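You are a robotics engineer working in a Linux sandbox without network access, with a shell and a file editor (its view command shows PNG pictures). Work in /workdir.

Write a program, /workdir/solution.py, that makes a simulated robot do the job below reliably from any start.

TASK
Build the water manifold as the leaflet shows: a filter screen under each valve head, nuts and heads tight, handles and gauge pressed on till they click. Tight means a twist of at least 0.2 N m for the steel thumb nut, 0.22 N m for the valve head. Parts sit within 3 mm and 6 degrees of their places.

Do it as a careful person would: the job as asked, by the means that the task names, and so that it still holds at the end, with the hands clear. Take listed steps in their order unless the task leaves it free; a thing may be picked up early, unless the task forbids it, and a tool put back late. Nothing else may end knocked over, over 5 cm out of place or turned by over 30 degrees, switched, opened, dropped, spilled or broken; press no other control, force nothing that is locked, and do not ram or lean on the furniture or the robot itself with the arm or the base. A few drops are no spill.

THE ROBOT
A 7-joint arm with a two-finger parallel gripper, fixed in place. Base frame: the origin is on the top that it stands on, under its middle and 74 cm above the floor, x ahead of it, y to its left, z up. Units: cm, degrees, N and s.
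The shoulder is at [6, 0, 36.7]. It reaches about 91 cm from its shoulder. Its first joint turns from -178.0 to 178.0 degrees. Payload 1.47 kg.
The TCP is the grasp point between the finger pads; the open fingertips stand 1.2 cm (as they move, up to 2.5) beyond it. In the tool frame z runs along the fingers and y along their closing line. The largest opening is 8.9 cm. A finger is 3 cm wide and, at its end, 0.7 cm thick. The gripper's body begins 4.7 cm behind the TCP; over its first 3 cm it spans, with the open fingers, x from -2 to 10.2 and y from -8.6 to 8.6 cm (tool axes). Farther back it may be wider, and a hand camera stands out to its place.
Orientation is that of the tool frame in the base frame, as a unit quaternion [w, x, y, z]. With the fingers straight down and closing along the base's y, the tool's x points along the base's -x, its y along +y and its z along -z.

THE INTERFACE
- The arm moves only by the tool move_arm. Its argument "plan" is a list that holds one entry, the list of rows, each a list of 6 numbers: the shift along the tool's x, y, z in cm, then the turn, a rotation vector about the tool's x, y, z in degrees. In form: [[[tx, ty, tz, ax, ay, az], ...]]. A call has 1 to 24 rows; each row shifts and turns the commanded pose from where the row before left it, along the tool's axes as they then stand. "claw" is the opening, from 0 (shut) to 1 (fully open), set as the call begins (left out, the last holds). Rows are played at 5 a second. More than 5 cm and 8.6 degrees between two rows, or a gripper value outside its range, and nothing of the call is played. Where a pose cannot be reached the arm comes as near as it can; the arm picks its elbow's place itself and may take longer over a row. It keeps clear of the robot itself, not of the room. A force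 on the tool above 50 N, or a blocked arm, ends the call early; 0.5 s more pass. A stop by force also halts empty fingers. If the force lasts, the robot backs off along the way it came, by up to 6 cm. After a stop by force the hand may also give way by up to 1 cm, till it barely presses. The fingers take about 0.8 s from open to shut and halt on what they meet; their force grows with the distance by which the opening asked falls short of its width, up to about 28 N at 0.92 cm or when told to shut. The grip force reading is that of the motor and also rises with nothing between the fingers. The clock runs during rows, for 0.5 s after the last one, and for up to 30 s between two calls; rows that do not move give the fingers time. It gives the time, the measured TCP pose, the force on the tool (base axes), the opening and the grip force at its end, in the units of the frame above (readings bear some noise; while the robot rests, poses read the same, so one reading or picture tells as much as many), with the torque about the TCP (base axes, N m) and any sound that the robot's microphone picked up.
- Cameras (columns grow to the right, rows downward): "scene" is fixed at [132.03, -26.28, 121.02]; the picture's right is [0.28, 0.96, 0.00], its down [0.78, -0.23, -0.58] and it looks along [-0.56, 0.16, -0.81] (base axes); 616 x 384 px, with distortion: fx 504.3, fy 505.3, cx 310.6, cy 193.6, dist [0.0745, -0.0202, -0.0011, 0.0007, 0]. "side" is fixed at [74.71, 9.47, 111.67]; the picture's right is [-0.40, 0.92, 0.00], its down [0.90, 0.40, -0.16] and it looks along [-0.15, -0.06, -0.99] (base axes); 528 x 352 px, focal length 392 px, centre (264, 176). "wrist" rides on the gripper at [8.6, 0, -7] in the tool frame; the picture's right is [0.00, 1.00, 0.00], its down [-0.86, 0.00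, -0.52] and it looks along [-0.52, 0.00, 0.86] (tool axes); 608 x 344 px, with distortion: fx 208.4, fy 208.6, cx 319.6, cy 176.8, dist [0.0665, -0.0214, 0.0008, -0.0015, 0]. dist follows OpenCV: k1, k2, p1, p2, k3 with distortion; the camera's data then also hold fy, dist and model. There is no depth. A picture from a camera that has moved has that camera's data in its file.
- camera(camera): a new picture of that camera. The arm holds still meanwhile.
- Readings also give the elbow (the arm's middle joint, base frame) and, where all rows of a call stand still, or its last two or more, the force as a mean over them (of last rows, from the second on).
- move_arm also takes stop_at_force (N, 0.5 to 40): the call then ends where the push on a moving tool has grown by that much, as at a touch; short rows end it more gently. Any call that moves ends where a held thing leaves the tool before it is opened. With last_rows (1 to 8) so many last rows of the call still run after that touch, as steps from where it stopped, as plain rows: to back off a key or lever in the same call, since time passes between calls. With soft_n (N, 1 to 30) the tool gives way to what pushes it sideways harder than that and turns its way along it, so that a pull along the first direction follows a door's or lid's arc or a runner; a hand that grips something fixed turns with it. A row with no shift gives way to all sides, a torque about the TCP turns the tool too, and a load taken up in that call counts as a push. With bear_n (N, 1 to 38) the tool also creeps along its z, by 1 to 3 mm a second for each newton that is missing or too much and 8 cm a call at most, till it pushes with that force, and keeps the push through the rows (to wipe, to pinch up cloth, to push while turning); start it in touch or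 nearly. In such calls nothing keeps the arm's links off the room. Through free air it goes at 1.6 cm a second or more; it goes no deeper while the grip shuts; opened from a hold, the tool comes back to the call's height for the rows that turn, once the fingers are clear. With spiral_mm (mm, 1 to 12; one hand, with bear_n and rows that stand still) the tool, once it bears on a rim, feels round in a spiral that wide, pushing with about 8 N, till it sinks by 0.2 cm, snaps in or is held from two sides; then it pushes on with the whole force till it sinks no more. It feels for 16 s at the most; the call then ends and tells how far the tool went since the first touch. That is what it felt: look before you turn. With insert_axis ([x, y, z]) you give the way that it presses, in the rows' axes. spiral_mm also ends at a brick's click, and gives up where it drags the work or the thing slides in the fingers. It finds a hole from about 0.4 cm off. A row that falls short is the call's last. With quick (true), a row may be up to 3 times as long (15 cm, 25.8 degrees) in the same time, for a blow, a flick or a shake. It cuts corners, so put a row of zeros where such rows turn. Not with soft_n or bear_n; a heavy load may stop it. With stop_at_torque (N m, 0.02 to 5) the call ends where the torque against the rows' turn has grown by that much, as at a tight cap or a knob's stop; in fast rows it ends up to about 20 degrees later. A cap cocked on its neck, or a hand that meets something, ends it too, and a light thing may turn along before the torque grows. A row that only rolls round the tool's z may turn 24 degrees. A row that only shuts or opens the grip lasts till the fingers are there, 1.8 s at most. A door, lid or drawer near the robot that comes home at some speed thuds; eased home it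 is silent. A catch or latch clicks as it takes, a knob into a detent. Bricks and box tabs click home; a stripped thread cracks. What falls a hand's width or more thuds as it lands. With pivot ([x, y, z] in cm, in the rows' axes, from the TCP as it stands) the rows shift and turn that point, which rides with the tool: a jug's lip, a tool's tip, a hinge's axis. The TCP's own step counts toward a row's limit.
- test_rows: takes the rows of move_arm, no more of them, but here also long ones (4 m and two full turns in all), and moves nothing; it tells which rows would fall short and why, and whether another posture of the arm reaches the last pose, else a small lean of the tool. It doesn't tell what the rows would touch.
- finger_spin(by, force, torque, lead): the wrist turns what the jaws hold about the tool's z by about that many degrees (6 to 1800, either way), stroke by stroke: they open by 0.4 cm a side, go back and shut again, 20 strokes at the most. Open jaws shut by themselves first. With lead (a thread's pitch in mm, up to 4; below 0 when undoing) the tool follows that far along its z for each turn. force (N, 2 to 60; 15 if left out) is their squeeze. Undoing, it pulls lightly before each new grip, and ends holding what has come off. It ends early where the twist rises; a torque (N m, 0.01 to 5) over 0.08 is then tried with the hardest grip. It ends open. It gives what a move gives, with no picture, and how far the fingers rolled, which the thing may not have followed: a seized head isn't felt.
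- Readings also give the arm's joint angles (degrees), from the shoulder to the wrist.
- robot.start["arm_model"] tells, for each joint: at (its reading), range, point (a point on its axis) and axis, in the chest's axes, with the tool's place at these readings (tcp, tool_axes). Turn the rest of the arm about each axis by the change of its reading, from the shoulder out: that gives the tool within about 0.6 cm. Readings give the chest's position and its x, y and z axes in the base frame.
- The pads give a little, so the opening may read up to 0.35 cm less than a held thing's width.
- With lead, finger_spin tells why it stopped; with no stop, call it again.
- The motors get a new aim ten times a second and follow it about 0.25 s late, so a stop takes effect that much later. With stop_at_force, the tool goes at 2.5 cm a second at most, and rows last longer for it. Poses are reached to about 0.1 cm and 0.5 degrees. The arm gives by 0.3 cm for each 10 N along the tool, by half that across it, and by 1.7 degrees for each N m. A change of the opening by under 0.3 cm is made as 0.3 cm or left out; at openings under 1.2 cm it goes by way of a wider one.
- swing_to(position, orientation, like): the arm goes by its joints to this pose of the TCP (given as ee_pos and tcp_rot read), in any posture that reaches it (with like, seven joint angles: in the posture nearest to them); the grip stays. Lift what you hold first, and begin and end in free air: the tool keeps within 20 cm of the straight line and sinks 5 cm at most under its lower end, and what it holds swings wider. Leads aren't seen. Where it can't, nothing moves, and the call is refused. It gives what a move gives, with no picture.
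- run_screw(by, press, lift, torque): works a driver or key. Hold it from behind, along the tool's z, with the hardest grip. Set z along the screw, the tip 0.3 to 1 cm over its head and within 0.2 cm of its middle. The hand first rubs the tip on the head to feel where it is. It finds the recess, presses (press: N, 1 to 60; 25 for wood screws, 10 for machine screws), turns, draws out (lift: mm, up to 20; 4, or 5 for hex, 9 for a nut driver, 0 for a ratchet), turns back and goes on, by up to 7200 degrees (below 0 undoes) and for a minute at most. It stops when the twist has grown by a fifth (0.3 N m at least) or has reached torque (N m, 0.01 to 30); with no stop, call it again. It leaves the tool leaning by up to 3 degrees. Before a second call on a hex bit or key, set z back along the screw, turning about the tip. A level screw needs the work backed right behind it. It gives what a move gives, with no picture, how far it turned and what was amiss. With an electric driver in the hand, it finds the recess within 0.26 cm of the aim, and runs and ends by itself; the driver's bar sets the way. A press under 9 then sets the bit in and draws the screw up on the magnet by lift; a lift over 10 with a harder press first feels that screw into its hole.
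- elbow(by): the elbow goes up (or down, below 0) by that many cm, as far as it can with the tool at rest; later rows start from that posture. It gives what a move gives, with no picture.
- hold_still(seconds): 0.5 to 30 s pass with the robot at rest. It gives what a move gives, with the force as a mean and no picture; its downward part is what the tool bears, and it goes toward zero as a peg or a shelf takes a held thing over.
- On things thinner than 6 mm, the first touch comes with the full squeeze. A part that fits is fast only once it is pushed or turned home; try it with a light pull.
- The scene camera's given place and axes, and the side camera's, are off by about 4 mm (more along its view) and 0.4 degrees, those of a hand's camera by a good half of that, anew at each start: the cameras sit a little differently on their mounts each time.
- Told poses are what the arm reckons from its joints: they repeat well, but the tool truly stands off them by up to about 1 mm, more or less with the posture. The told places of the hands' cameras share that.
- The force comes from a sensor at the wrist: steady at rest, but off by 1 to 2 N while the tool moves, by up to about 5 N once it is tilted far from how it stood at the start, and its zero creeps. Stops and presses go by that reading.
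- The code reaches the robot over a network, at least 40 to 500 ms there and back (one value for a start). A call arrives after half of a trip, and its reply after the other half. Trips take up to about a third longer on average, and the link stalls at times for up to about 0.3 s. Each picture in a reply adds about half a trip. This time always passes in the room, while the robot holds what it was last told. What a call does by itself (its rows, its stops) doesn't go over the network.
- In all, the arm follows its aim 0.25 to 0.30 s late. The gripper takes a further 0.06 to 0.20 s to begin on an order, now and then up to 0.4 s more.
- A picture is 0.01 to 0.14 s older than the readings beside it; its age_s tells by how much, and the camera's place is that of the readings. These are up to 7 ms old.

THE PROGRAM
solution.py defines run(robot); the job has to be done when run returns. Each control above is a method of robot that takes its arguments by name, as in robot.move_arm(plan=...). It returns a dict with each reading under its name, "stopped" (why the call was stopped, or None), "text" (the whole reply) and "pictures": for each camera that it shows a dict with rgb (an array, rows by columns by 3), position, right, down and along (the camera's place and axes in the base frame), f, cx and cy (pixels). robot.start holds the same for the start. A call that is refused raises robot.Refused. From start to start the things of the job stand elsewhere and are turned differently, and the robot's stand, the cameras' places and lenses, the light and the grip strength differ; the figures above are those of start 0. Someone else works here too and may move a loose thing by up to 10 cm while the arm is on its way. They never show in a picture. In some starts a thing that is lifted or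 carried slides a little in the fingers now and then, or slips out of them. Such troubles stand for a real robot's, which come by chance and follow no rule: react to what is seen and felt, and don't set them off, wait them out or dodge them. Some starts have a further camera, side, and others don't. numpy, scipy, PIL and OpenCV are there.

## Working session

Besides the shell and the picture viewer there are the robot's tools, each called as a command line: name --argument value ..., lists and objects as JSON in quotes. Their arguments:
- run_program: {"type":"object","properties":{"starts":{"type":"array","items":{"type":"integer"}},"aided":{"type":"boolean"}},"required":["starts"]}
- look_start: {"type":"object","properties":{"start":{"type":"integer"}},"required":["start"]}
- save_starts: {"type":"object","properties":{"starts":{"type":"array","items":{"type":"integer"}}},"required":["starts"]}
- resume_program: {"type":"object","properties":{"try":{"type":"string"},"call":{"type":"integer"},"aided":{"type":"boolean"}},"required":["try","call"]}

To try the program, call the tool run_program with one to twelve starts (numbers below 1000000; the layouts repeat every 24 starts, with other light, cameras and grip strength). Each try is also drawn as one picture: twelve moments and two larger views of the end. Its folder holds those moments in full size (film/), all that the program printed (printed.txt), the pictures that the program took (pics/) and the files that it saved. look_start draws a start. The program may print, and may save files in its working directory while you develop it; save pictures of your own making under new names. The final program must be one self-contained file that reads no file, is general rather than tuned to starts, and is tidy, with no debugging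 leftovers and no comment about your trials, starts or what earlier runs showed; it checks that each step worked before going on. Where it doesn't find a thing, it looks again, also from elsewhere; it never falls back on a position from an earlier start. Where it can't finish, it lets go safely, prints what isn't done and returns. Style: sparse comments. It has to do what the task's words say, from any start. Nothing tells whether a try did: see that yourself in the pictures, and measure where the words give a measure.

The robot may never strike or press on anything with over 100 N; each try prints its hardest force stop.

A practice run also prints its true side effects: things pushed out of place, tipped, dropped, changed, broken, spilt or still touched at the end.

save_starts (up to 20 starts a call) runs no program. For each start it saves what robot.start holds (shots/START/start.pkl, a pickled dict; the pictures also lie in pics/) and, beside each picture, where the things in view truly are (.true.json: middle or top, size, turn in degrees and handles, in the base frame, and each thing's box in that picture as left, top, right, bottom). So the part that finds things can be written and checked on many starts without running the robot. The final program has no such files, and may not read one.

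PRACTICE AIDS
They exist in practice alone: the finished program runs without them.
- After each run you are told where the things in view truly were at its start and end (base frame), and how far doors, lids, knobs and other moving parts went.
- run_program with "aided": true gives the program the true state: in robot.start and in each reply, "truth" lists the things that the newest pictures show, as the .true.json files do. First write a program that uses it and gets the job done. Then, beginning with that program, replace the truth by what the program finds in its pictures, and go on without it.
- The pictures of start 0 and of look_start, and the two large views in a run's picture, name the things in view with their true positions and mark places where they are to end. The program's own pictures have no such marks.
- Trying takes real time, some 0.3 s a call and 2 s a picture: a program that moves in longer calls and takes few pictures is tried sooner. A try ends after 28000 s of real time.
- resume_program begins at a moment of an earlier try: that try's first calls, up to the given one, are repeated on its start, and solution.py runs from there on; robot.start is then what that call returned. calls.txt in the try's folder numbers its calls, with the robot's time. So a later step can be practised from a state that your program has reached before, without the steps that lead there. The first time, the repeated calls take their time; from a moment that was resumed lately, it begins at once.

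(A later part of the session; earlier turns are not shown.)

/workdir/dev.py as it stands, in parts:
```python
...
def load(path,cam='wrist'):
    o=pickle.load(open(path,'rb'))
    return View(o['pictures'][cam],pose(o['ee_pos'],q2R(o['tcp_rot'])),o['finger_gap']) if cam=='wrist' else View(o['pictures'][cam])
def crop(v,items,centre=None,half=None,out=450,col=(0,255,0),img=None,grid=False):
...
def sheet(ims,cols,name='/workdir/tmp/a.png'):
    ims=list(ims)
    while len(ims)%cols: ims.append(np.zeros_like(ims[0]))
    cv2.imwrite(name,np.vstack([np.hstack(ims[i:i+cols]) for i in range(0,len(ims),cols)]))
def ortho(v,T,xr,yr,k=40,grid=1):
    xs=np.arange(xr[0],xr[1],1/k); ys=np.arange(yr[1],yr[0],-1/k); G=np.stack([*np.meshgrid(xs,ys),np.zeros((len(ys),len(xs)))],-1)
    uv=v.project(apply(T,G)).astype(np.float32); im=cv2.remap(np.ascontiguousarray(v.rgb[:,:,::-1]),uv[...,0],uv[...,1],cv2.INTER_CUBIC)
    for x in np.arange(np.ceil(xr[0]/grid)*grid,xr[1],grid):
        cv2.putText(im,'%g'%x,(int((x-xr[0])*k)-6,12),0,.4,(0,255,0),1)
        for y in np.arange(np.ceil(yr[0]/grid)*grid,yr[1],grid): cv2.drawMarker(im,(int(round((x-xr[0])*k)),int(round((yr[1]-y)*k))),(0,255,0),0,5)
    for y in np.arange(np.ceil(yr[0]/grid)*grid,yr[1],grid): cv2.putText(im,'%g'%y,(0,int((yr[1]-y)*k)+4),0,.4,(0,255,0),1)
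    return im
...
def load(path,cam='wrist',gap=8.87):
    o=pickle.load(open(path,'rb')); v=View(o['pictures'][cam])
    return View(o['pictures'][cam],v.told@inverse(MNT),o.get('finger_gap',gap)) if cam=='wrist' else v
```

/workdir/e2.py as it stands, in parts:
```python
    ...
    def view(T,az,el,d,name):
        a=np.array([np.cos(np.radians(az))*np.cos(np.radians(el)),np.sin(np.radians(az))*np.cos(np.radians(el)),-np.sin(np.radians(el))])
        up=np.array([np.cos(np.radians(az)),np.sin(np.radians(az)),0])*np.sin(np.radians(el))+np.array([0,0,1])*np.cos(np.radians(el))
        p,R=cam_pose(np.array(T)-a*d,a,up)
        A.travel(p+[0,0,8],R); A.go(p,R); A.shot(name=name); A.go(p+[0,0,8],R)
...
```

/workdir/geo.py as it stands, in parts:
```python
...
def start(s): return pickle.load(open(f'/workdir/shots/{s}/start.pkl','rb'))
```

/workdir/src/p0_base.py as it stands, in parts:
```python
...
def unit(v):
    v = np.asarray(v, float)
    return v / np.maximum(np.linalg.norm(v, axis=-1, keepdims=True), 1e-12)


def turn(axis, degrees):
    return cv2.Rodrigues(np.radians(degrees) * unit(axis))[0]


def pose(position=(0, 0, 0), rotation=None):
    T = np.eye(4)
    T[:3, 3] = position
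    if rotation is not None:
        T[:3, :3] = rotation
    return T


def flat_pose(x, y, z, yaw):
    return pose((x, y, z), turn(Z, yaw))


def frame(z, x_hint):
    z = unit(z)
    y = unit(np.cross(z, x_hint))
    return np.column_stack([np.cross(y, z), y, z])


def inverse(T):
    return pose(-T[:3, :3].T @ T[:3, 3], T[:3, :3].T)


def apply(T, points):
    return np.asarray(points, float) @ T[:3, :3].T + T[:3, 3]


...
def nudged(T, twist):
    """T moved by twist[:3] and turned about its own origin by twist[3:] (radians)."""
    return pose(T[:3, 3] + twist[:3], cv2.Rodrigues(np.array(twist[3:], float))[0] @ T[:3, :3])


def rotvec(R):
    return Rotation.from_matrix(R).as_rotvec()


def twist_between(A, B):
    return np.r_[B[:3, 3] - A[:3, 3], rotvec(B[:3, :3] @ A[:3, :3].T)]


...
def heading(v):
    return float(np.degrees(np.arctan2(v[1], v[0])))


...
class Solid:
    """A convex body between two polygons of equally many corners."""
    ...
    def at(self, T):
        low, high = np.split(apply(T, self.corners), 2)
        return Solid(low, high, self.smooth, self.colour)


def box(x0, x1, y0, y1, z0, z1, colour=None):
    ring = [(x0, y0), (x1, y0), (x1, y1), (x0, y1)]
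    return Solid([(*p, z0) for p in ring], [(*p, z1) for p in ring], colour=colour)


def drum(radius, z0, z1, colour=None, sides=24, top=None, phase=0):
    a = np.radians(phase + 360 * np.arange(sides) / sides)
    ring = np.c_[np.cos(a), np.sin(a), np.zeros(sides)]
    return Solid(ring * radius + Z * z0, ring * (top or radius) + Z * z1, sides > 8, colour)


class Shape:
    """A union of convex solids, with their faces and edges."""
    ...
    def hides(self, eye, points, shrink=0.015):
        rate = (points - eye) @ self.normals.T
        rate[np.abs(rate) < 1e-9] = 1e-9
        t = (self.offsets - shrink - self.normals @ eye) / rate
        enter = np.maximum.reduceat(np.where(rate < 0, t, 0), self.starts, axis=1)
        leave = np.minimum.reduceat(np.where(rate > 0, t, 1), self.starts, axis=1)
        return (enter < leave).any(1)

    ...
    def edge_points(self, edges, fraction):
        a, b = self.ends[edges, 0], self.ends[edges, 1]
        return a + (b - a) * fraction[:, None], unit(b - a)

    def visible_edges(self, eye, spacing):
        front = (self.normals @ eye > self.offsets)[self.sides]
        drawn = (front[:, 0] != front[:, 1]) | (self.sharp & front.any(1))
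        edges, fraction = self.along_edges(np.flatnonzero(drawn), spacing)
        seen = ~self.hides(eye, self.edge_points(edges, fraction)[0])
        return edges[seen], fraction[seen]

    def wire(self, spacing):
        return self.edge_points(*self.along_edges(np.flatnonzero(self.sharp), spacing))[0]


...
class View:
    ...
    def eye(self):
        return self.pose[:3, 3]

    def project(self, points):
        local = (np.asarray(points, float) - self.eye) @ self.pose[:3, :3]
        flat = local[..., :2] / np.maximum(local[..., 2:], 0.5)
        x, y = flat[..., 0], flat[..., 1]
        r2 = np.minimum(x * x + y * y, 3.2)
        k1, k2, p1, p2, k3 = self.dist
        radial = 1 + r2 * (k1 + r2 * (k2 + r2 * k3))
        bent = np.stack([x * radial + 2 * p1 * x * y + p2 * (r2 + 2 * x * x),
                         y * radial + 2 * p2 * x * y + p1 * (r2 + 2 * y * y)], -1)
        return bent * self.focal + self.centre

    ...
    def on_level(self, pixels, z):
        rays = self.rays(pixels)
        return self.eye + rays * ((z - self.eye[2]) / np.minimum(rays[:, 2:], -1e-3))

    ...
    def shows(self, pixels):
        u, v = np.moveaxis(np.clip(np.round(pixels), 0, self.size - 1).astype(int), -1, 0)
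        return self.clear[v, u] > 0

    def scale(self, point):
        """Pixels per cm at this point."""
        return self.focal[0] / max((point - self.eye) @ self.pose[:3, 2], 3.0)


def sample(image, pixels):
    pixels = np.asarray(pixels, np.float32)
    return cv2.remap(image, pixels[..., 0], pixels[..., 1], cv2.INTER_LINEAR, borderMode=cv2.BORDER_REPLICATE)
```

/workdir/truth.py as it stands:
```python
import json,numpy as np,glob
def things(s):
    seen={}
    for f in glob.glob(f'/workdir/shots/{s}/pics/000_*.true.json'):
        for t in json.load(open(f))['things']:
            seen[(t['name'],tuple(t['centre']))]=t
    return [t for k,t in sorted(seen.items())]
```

View /workdir/tmp/a.png

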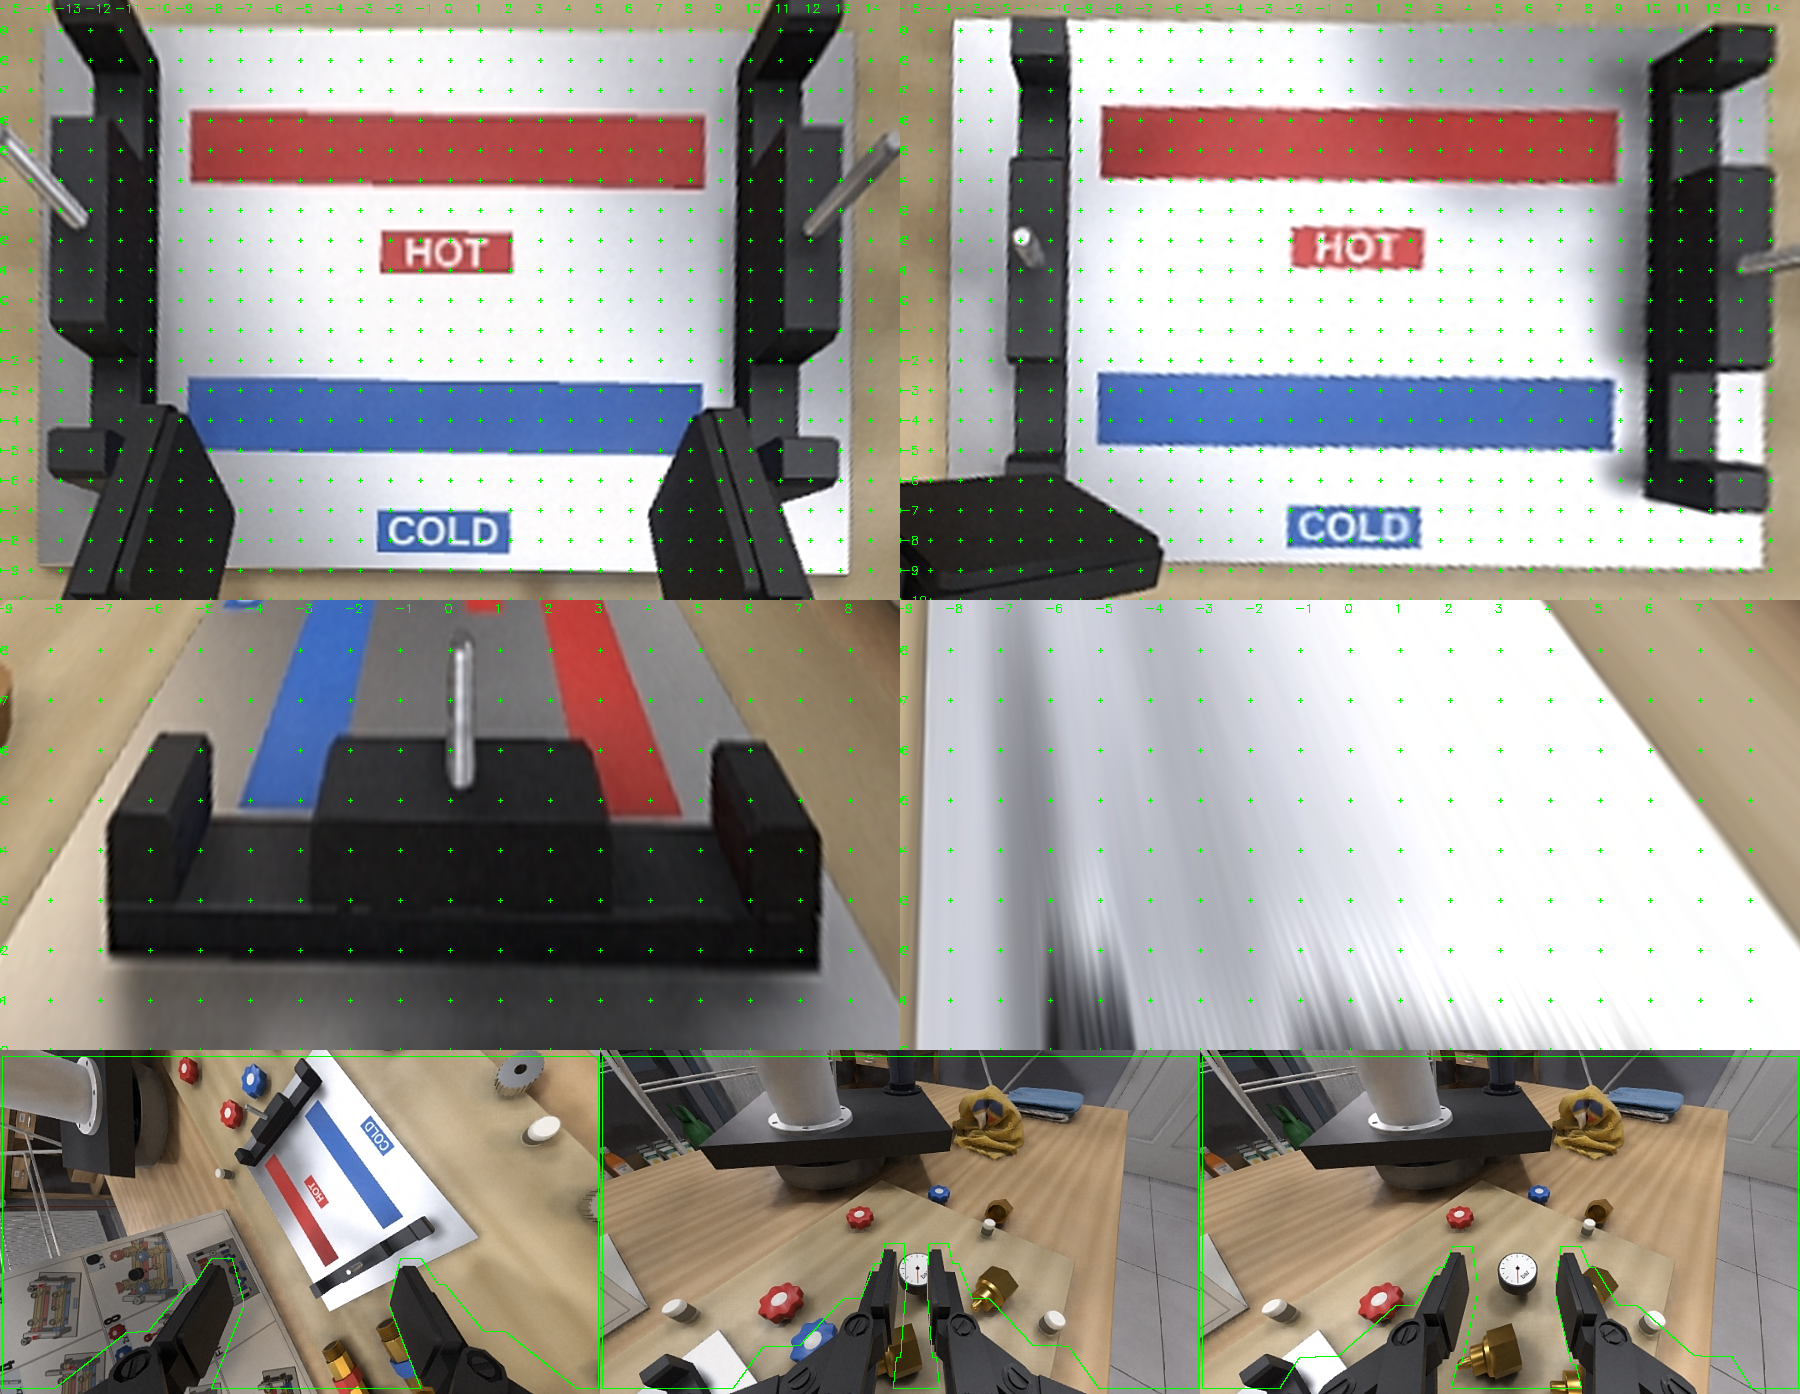

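```bash
cd /workdir; rm tmp/a.png; cat > src/p2_fit.py <<'E'


# ---------------------------------------------------------------- fitting shapes to pictures

def outline(view, shape, T, others=(), spacing=1.5):
    """Visible edge samples of a shape: local points, pixels and pixel normals."""
    edges, fraction = shape.visible_edges(apply(inverse(T), view.eye), spacing / view.scale(T[:3, 3]))
    local, tangent = shape.edge_points(edges, fraction)
    points = apply(T, local)
    pixels = view.project(points)
    run = view.project(apply(T, local + 0.05 * tangent)) - pixels
    keep = view.shows(pixels) & (np.linalg.norm(run, axis=1) > 0.012 * view.scale(T[:3, 3]))
    for other, place in others:
        back = inverse(place)
        keep &= ~other.hides(apply(back, view.eye), apply(back, points))
    outline.last = edges[keep], fraction[keep]  #DEV
    return local[keep], pixels[keep], unit(run[keep])[:, ::-1] * (1, -1)


def find_edges(view, pixels, normals, reach):
    """The likeliest step in colour along each normal: where it lies and how clear it is."""
    steps = np.arange(-np.ceil(reach) - 1, np.ceil(reach) + 1.01, 0.5)
    line = pixels[:, None] + normals[:, None] * steps[:, None]
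    side = 0.7 * normals[:, None, ::-1] * (1, -1)
    profile = (sample(view.tones, line - side) + sample(view.tones, line + side)) / 2
    slope = np.linalg.norm(profile[:, 2:] - profile[:, :-2], axis=2)
    before, middle, after = slope[:, :-2], slope[:, 1:-1], slope[:, 2:]
    offset = steps[2:-2] + 0.25 * (before - after) / np.minimum(before - 2 * middle + after, -1e-6)
    clarity = middle ** 2 / (middle ** 2 + 0.2 ** 2) * ((middle >= before) & (middle > after))
    best = np.argmax(clarity * middle ** 0.3 * np.exp(-np.minimum((offset / reach) ** 2, 30)), 1)
    rows = np.arange(len(best))
    return np.clip(offset[rows, best], -2 * reach, 2 * reach), clarity[rows, best]


def match_edges(view, shape, T, reach, others=()):
    local, pixels, normals = outline(view, shape, T, others)
    if not len(local):
        return local, pixels, normals, np.zeros(0)
    offset, clarity = find_edges(view, pixels, normals, reach)
    return local, pixels + normals * offset[:, None], normals, clarity


def edge_errors(view, T, marks):
    local, pixels, normals, _ = marks
    return np.sum((view.project(apply(T, local)) - pixels) * normals, 1)


def robust_step(errors, x, weights, spread, slack):
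    """Gauss-Newton steps on errors(x), with x held to about +-slack."""
    base = errors(x)
    J = np.column_stack([(errors(x + d) - base) / 1e-4 for d in 1e-4 * np.eye(len(x))])
    prior = np.diag((2.0 / np.asarray(slack, float)) ** 2)
    step = np.zeros(len(x))
    for _ in range(4):
        w = weights / (1 + ((base + J @ step) / spread) ** 2)
        step = -np.linalg.solve(J.T @ (J * w[:, None]) + prior, J.T @ (w * base) + prior @ x)
    return x + step


def fit(views, shape, place, slack, others=(), reaches=(4, 3, 2, 1.5, 1.2)):
    """The pose place(x) at which the shape's edges lie best on those in the views."""
    x = np.zeros(len(slack))
    for reach in reaches:
        marks = [match_edges(v, shape, place(x), reach, others) for v in views]

        def errors(trial):
            T = place(trial)
            return np.concatenate([edge_errors(v, T, m) for v, m in zip(views, marks)])

        x = robust_step(errors, x, np.concatenate([m[3] for m in marks]), 0.4 * reach, slack)
    return place(x)
E
python3 - <<'E'
s=open('/workdir/src/p0_base.py').read()
s=s.replace('''    def project(self, points):''','''    @functools.cached_property
    def tones(self):
        return np.log(self.rgb.astype(np.float32) + 60)

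    def project(self, points):''')
open('/workdir/src/p0_base.py','w').write(s)
E
cat > dimfit.py <<'E'
from dev import *
def dimfit(views,build,dims,places,slacks,mount=None,fitmount=False,dslack=1.0,reaches=(4,3,3,2,2,1.5,1.5,1.2,1.2),others=()):
    """places: list of fn(x)->T ; views: list per place"""
    keys=list(dims); d0=np.array([dims[k] for k in keys],float); nd=len(keys)
    ns=[len(s) for s in slacks]; cuts=np.cumsum([nd,6]+ns)
    slack=np.r_[[dslack]*nd,([1]*3+[.03]*3) if fitmount else [1e-6]*6,np.concatenate(slacks)]
    x=np.zeros(len(slack)); m0=np.eye(4) if mount is None else mount
    allv={id(v):v for vs in views for v in vs}.values()
    cache={}
    def setup(x):
        M=m0@nudged(np.eye(4),x[nd:nd+6])
        for v in allv: v.pose=v.told@M
        key=x[:nd].tobytes()
        if key not in cache: cache[key]=build(**dict(zip(keys,d0+x[:nd])))
        return cache[key],[p(x[cuts[i+1]:cuts[i+2]]) for i,p in enumerate(places)],M
    for reach in reaches:
        S,Ts,M=setup(x); marks=[]
        for i,T in enumerate(Ts):
            for v in views[i]:
                m=match_edges(v,S,T,reach,others); marks.append((i,v,m,outline.last))
        def errors(t):
            S,Ts,M=setup(t)
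            return np.concatenate([edge_errors(v,Ts[i],(S.edge_points(*ef)[0],)+m[1:]) for i,v,m,ef in marks])
        w=np.concatenate([m[2][3] for m in marks])
        x=robust_step(errors,x,w,.4*reach,slack)
    e=errors(x); print('median err px %.2f n %d'%(np.median(np.abs(e[w>.3])),len(e)))
    print({k:round(float(v),2) for k,v in zip(keys,d0+x[:nd])})
    return setup(x)
def flat(T): return lambda x: nudged(T,np.r_[x[0],x[1],x[3] if len(x)>3 else 0,0,0,x[2]])
E
cat > m1.py <<'E'
from dimfit import *
V={n:load(f'runs/006_start0/{n}.pkl',gap={'c20':1.8,'c60':5.27}.get(n,8.87)) for n in 'b0 b1 b2 b3 b4 b5 c0 c1 c2 d0 e0 f0 f1 f2 g0'.split()}
def build(zp,sl,sy,sw,x0,x1,zf,zt,yi,yo,ye,py0,py1,px,ch,zs,rs,xs):
    S=[box(-px,px,py0,py1,1.2,zp),box(-sl,sl,sy-sw,sy+sw,zp,zp+.02),box(-sl,sl,-sy-sw,-sy+sw,zp,zp+.02)]
    for s in(0,180):
        T=flat_pose(0,0,0,s)
        S+=[q.at(T) for q in (box(x0,x1,-ye,ye,zp,zf),box(x0,x1,-yi,yi,zp,zt),box(x0,x1,yo,ye,zp,zt),box(x0,x1,-ye,-yo,zp,zt),drum(rs,zt,zs,sides=12).at(pose((xs,0,0))))]
    return Shape(*S)
B=flat_pose(51,-10.1,0,134.6)@pose((0,.6,0))
vs=[V[n] for n in 'b0 b1 b2 b3 b4 b5'.split()]
S,Ts,M=dimfit([vs],build,dict(zp=1.5,sl=8.5,sy=4.4,sw=1.2,x0=9.7,x1=11.3,zf=2.6,zt=4.4,yi=3,yo=5.8,ye=7.2,py0=-9.6,py1=8.4,px=13.5,ch=0,zs=7.7,rs=.3,xs=10.5),[flat(B)],[[2,2,.2]],fitmount=True)
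print(Ts[0][:3,3],heading(Ts[0][:3,0]),apply(Ts[0],[0,-.6,0]),M[:3,3],np.degrees(rotvec(M[:3,:3])))
pickle.dump((M,Ts[0]),open('tmp/M0.pkl','wb'))
for v in vs:
    T=fit([v],S,lambda x:nudged(Ts[0],x),[2,2,2,.2,.2,.2],reaches=(2,1.5,1.2)); t=twist_between(Ts[0],T); print(t[:3].round(3),np.degrees(t[3:]).round(2))
ims=[crop(V[n],[(S,Ts[0])],V[n].project(apply(Ts[0],p)),h,600) for n,p,h in [('b4',(10.5,0,4),100),('b5',(10.5,0,4),90),('b2',(-10.5,0,4),65)]]
ims+=[cv2.resize(V[n].rgb[:,:,::-1],(600,340)) for n in 'c0 c1 c2 d0 e0 f1'.split()]
sheet(ims,3)
E
time python3 m1.py
```

```text
median err px 0.21 n 11721
{'zp': 1.7, 'sl': 8.49, 'sy': 4.4, 'sw': 1.19, 'x0': 9.54, 'x1': 11.1, 'zf': 2.7, 'zt': 4.62, 'yi': 3.0, 'yo': 5.81, 'ye': 7.16, 'py0': -9.43, 'py1': 8.42, 'px': 13.43, 'ch': 0.0, 'zs': 7.68, 'rs': 0.25, 'xs': 10.28}
[ 50.58977321 -10.37390767   0.        ] 134.4154940442094 [51.01834328 -9.95399376  0.        ] [ 0.2482274  -0.08346422 -0.03306509] [-0.16222708 -0.05247079 -0.0560729 ]
[0.007 0.02  0.005] [-0.16 -0.24  0.13]
[0.001 0.008 0.042] [ 0.04  0.15 -0.01]
[0.008 0.004 0.02 ] [ 0.17 -0.07  0.  ]
[-0.005  0.01   0.028] [ 0.05  0.1  -0.05]
[ 0.023 -0.095 -0.072] [ 0.15 -0.14  0.06]
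[ 0.003 -0.006 -0.012] [ 0.04 -0.07  0.04]
real	0m2.119s
user	0m3.633s
sys	0m0.242s
```

View /workdir/tmp/a.png

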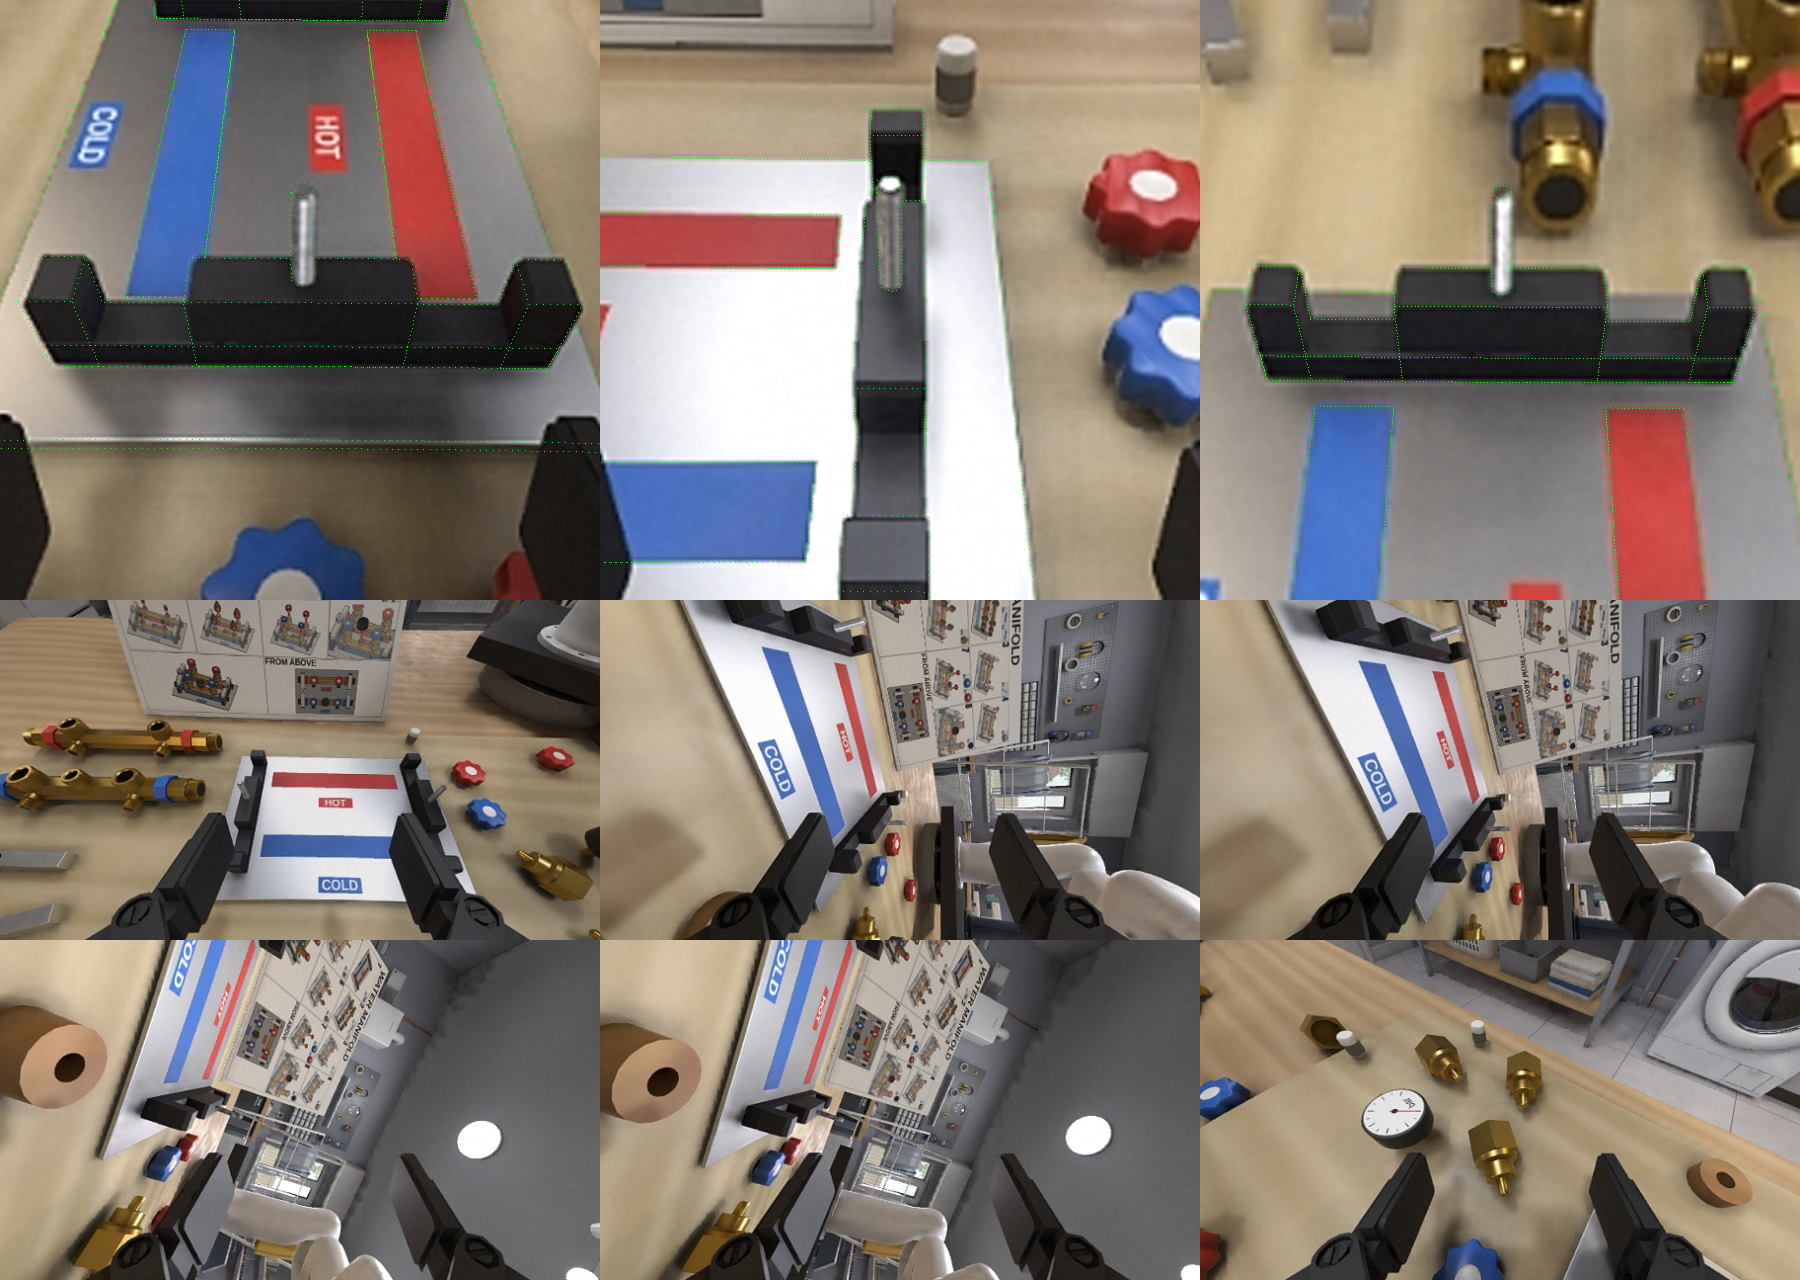

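```bash
cd /workdir; rm tmp/a.png
python3 - <<'E'
from dev import *
from truth import things
v=load('shots/0/start.pkl','scene')
print(v.on_level([(245,91.25),(349.3,70),(228,36.7),(328,18.7),(472/1.5,44/1.5)],10).round(1))
def BR(s):
    b=[t for t in things(s) if t['name']=='manifold bracket'][0]; return flat_pose(*b['centre'][:2],0,b['yaw'])@pose((0,.5,0))
ims=[]
for s in [0,5,9,14,19,23]:
    v=load(f'shots/{s}/start.pkl','side'); B=BR(s)
    im=ortho(v,B@pose((0,0,1.2)),(-55,60),(-28,45),7.8,10); ims.append(im)
    for q in apply(inverse(B),Shape(box(-18,13,-13,13,7,10)).wire(.5)):
        w=apply(inverse(B),v.on_level([v.project(apply(B,q))],1.2)[0]); cv2.circle(im,(int((w[0]+55)*7.8),int((45-w[1])*7.8)),0,(0,0,255))
sheet(ims,2)
for s in range(24): print(s,apply(inverse(BR(s)),[6,0,0])[:2].round(1),end='; ')
P=np.array([apply(inverse(BR(s)),t['centre']) for s in range(24) for t in things(s)]); print(P.min(0),P.max(0))
E
```

```text
[[ 12.4 -13.2  10. ]
 [ 12.2  21.4  10. ]
 [-15.2 -13.3  10. ]
 [-15.3  22.7  10. ]
 [-10.9  16.5  10. ]]
0 [39.  24.2]; 1 [28.3 30.5]; 2 [-27.9  25.1]; 3 [33.3 35.2]; 4 [27.  28.1]; 5 [18.5 42. ]; 6 [27.5 31.2]; 7 [39.2 27.3]; 8 [28.1 33.5]; 9 [28.9 30.3]; 10 [25.9 38.4]; 11 [41.1 26. ]; 12 [24.2 35.6]; 13 [30.5 33.3]; 14 [31.  27.1]; 15 [31.5 25.5]; 16 [30.5 31.8]; 17 [34.7 35.7]; 18 [31.5 26.1]; 19 [30.7 29.5]; 20 [33.2 33.8]; 21 [27.9 36.8]; 22 [25.9 39.8]; 23 [35.8 23.8]; [-42.92678107 -22.13281265   0.7       ] [46.99693853 16.3413216   4.5       ]
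```

View /workdir/tmp/a.png

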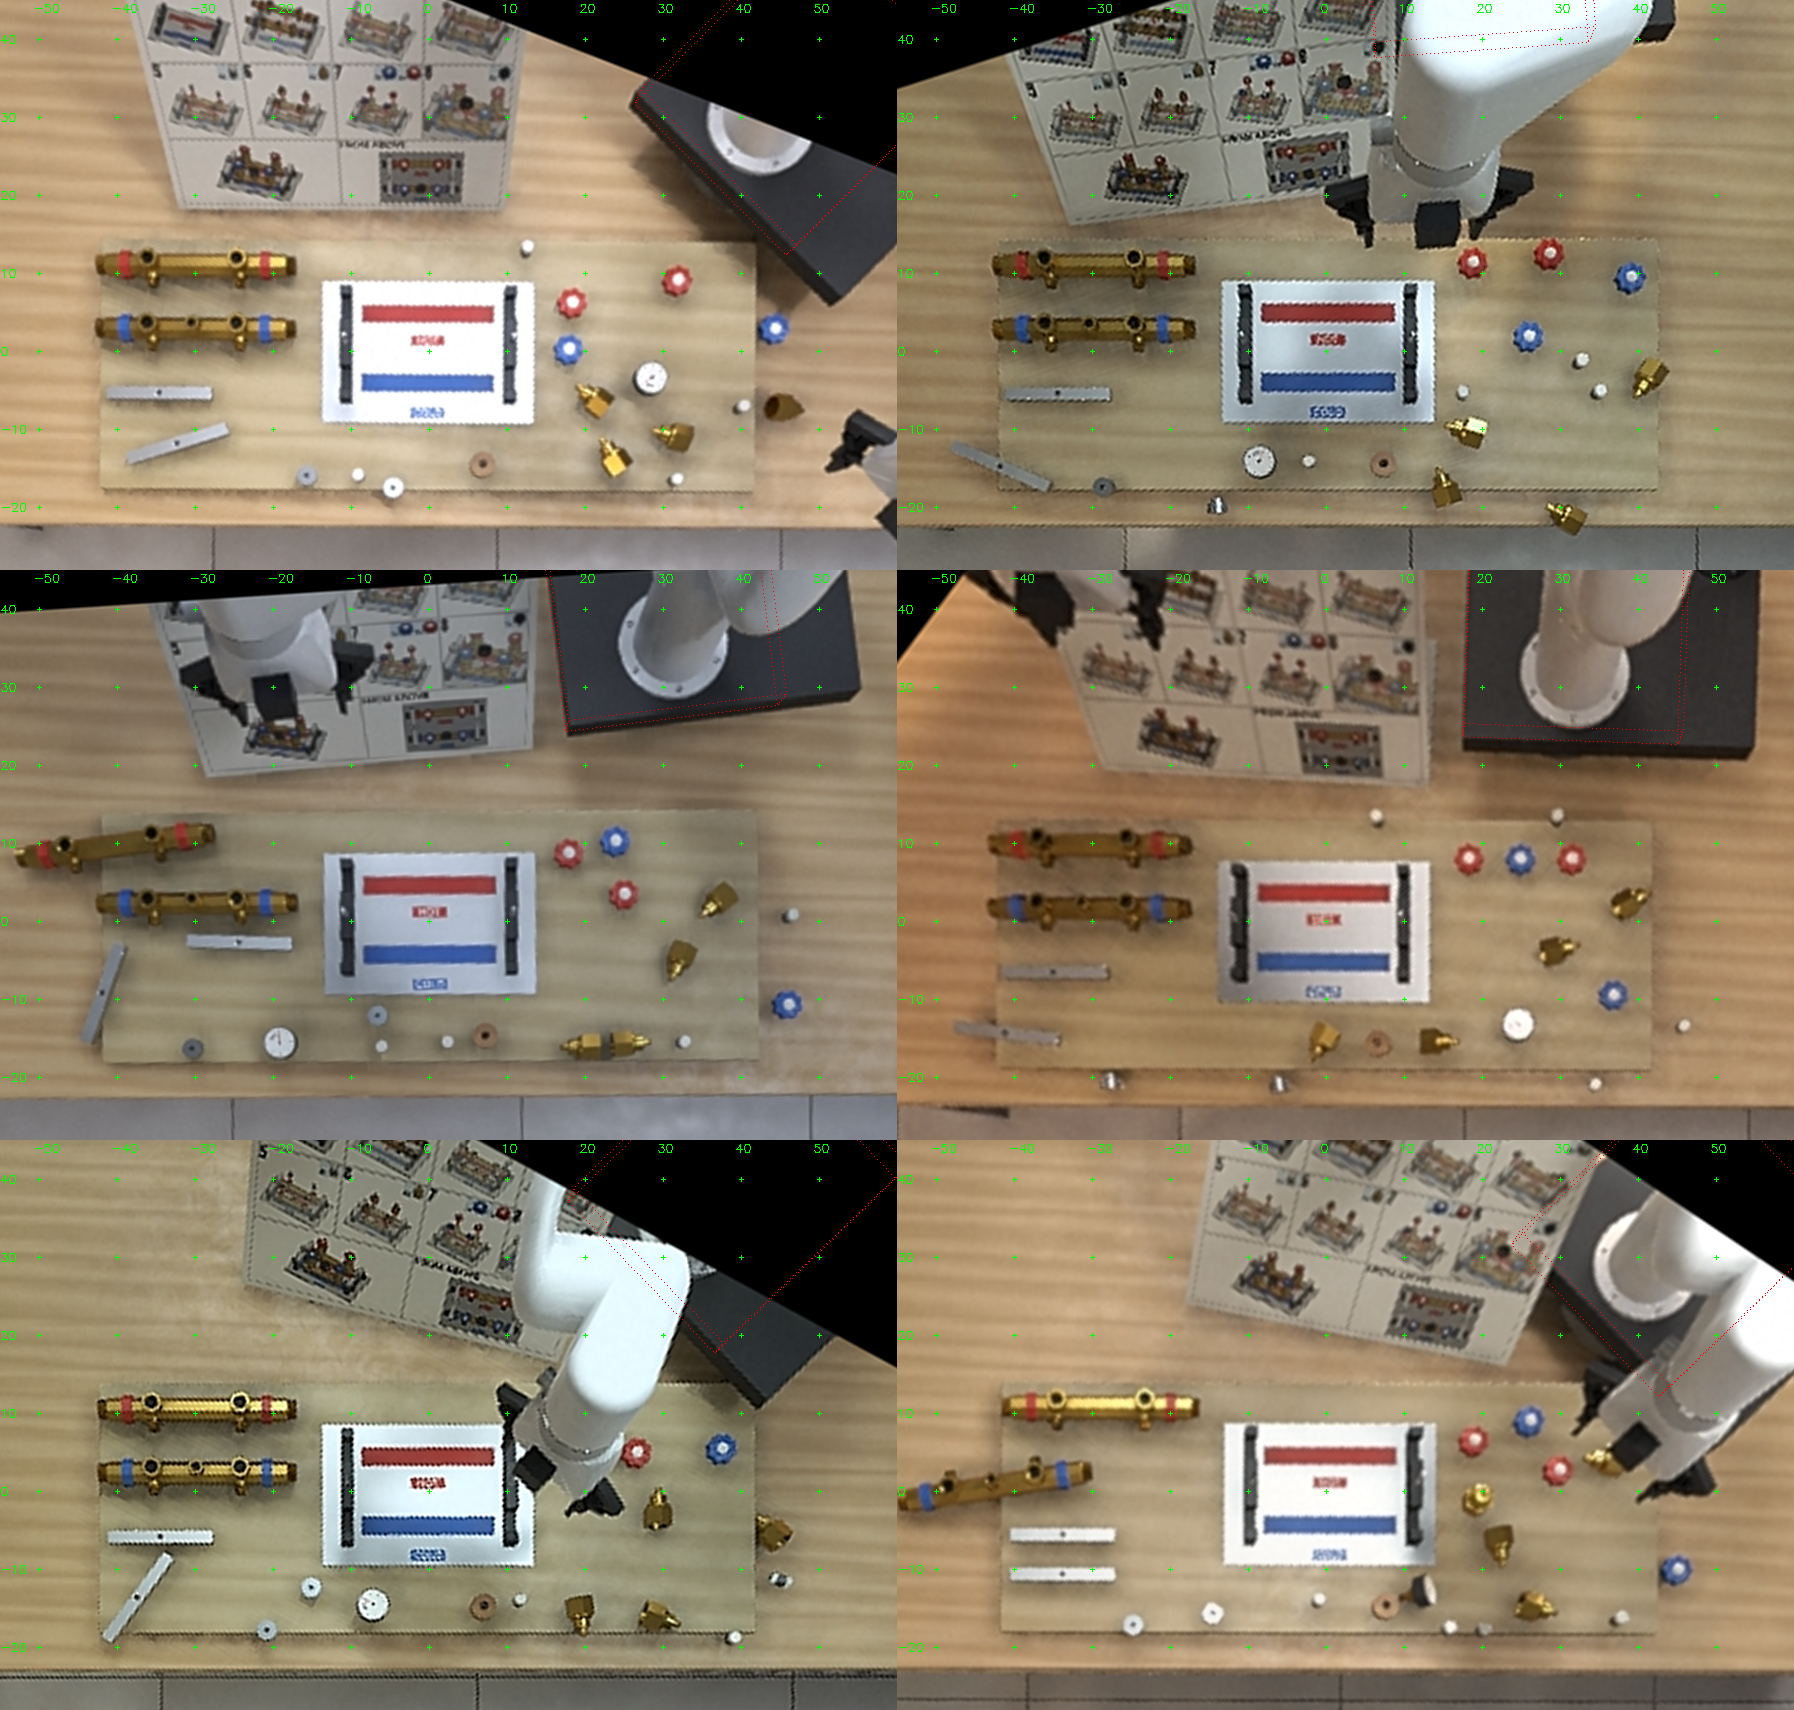

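```bash
cd /workdir; rm tmp/a.png
cat > m2.py <<'E'
from dimfit import *
V={n:load(f'runs/006_start0/{n}.pkl') for n in 'b0 b1 b2 b3 b4 b5 c0 c1 c2 d0 e0 f0 f1 f2 g0'.split()}
V.update({n:load(f'runs/004_start0/{n}.pkl') for n in ['v%02d'%i for i in range(7)]})
M,B=pickle.load(open('tmp/M0.pkl','rb'))
for v in V.values(): v.pose=v.told@M
if __name__=='__main__':
    def build(w,z0,h,d):
        return Shape(Solid([(-w,0,z0),(w,0,z0),(w,.05,z0),(-w,.05,z0)],[(-w,d,h),(w,d,h),(w,d+.05,h),(-w,d+.05,h)]))
    S,Ts,_=dimfit([[V[n] for n in 'v00 v01 v02 v03 v04 v05 v06 b0 b2 b4 c0'.split()]],build,dict(w=21,z0=.5,h=26.7,d=15.3),[flat(B@pose((-10.8,18,0)))],[[3,3,.2]],mount=M,reaches=(12,8,6,4,3,2,1.5))
    print((inverse(B)@Ts[0])[:3,3])
    def build(x0,x1,y0,y1,t): return Shape(box(x0,x1,y0,y1,0,1.2),box(-60,60,t,60,-.05,0))
    S,Ts,_=dimfit([[V[n] for n in 'b1 b2 b3 b4 b5 c0 f0 f1 f2 g0'.split()]],build,dict(x0=-42,x1=42,y0=-18.2,y1=13.8,t=-23),[flat(B)],[[1e-6]*3],mount=M)
    def build(r,h,ri): return Shape(drum(r,1.2,h),drum(ri,h,h+.02))
    S,Ts,_=dimfit([[V[n] for n in 'b1 b2 b4 d0 e0 f1'.split()]],build,dict(r=1.6,h=2.7,ri=.5),[flat(B@pose((7,-14.7,0)))],[[1,1,1e-6]],mount=M,reaches=(8,6,4,3,2,1.5)); print((inverse(B)@Ts[0])[:3,3])
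    H=pose((43.9,15.5,2.75),turn(Z,-11-90))
    ims=[ortho(V['f0'],H,(-3.5,3.5),(-3.5,3.5),64)[:448,:448]]
    def vert(n,p):
        d=V[n].eye-p; return ortho(V[n],pose(p,frame([d[0],d[1],0],[-d[1],d[0],0])),(-3.5,3.5),(-1.5,5.5),64)[:448,:448]
    g=V['f0'].on_level([(306,83)],5.2)[0]; g[2]=1.2; print(g)
    ims+=[vert('f0',g),vert('d0',np.array([33.9,-1.4,1.2])),vert('f0',np.array([40.5,23.6,1.2]))]
    C=flat_pose(70.1,-32.3,2.55,134.4)
    b=ortho(V['c0'],C,(-14,14),(-4,12),64)[:,:1792]
    cv2.imwrite('tmp/a.png',np.vstack([np.hstack(ims),b[0:1024]]))
E
python3 m2.py
```

```text
median err px 0.17 n 4006
{'w': 21.09, 'z0': 0.43, 'h': 26.5, 'd': 15.09}
[-11.13823768  18.13988913   0.        ]
median err px 0.48 n 12491
{'x0': -41.83, 'x1': 42.04, 'y0': -17.85, 'y1': 13.93, 't': -22.91}
median err px 0.40 n 1241
{'r': 1.6, 'h': 2.56, 'ri': 0.56}
[  7.00915559 -14.74793454   0.        ]
[34.62319702 12.42462786  1.2       ]
```

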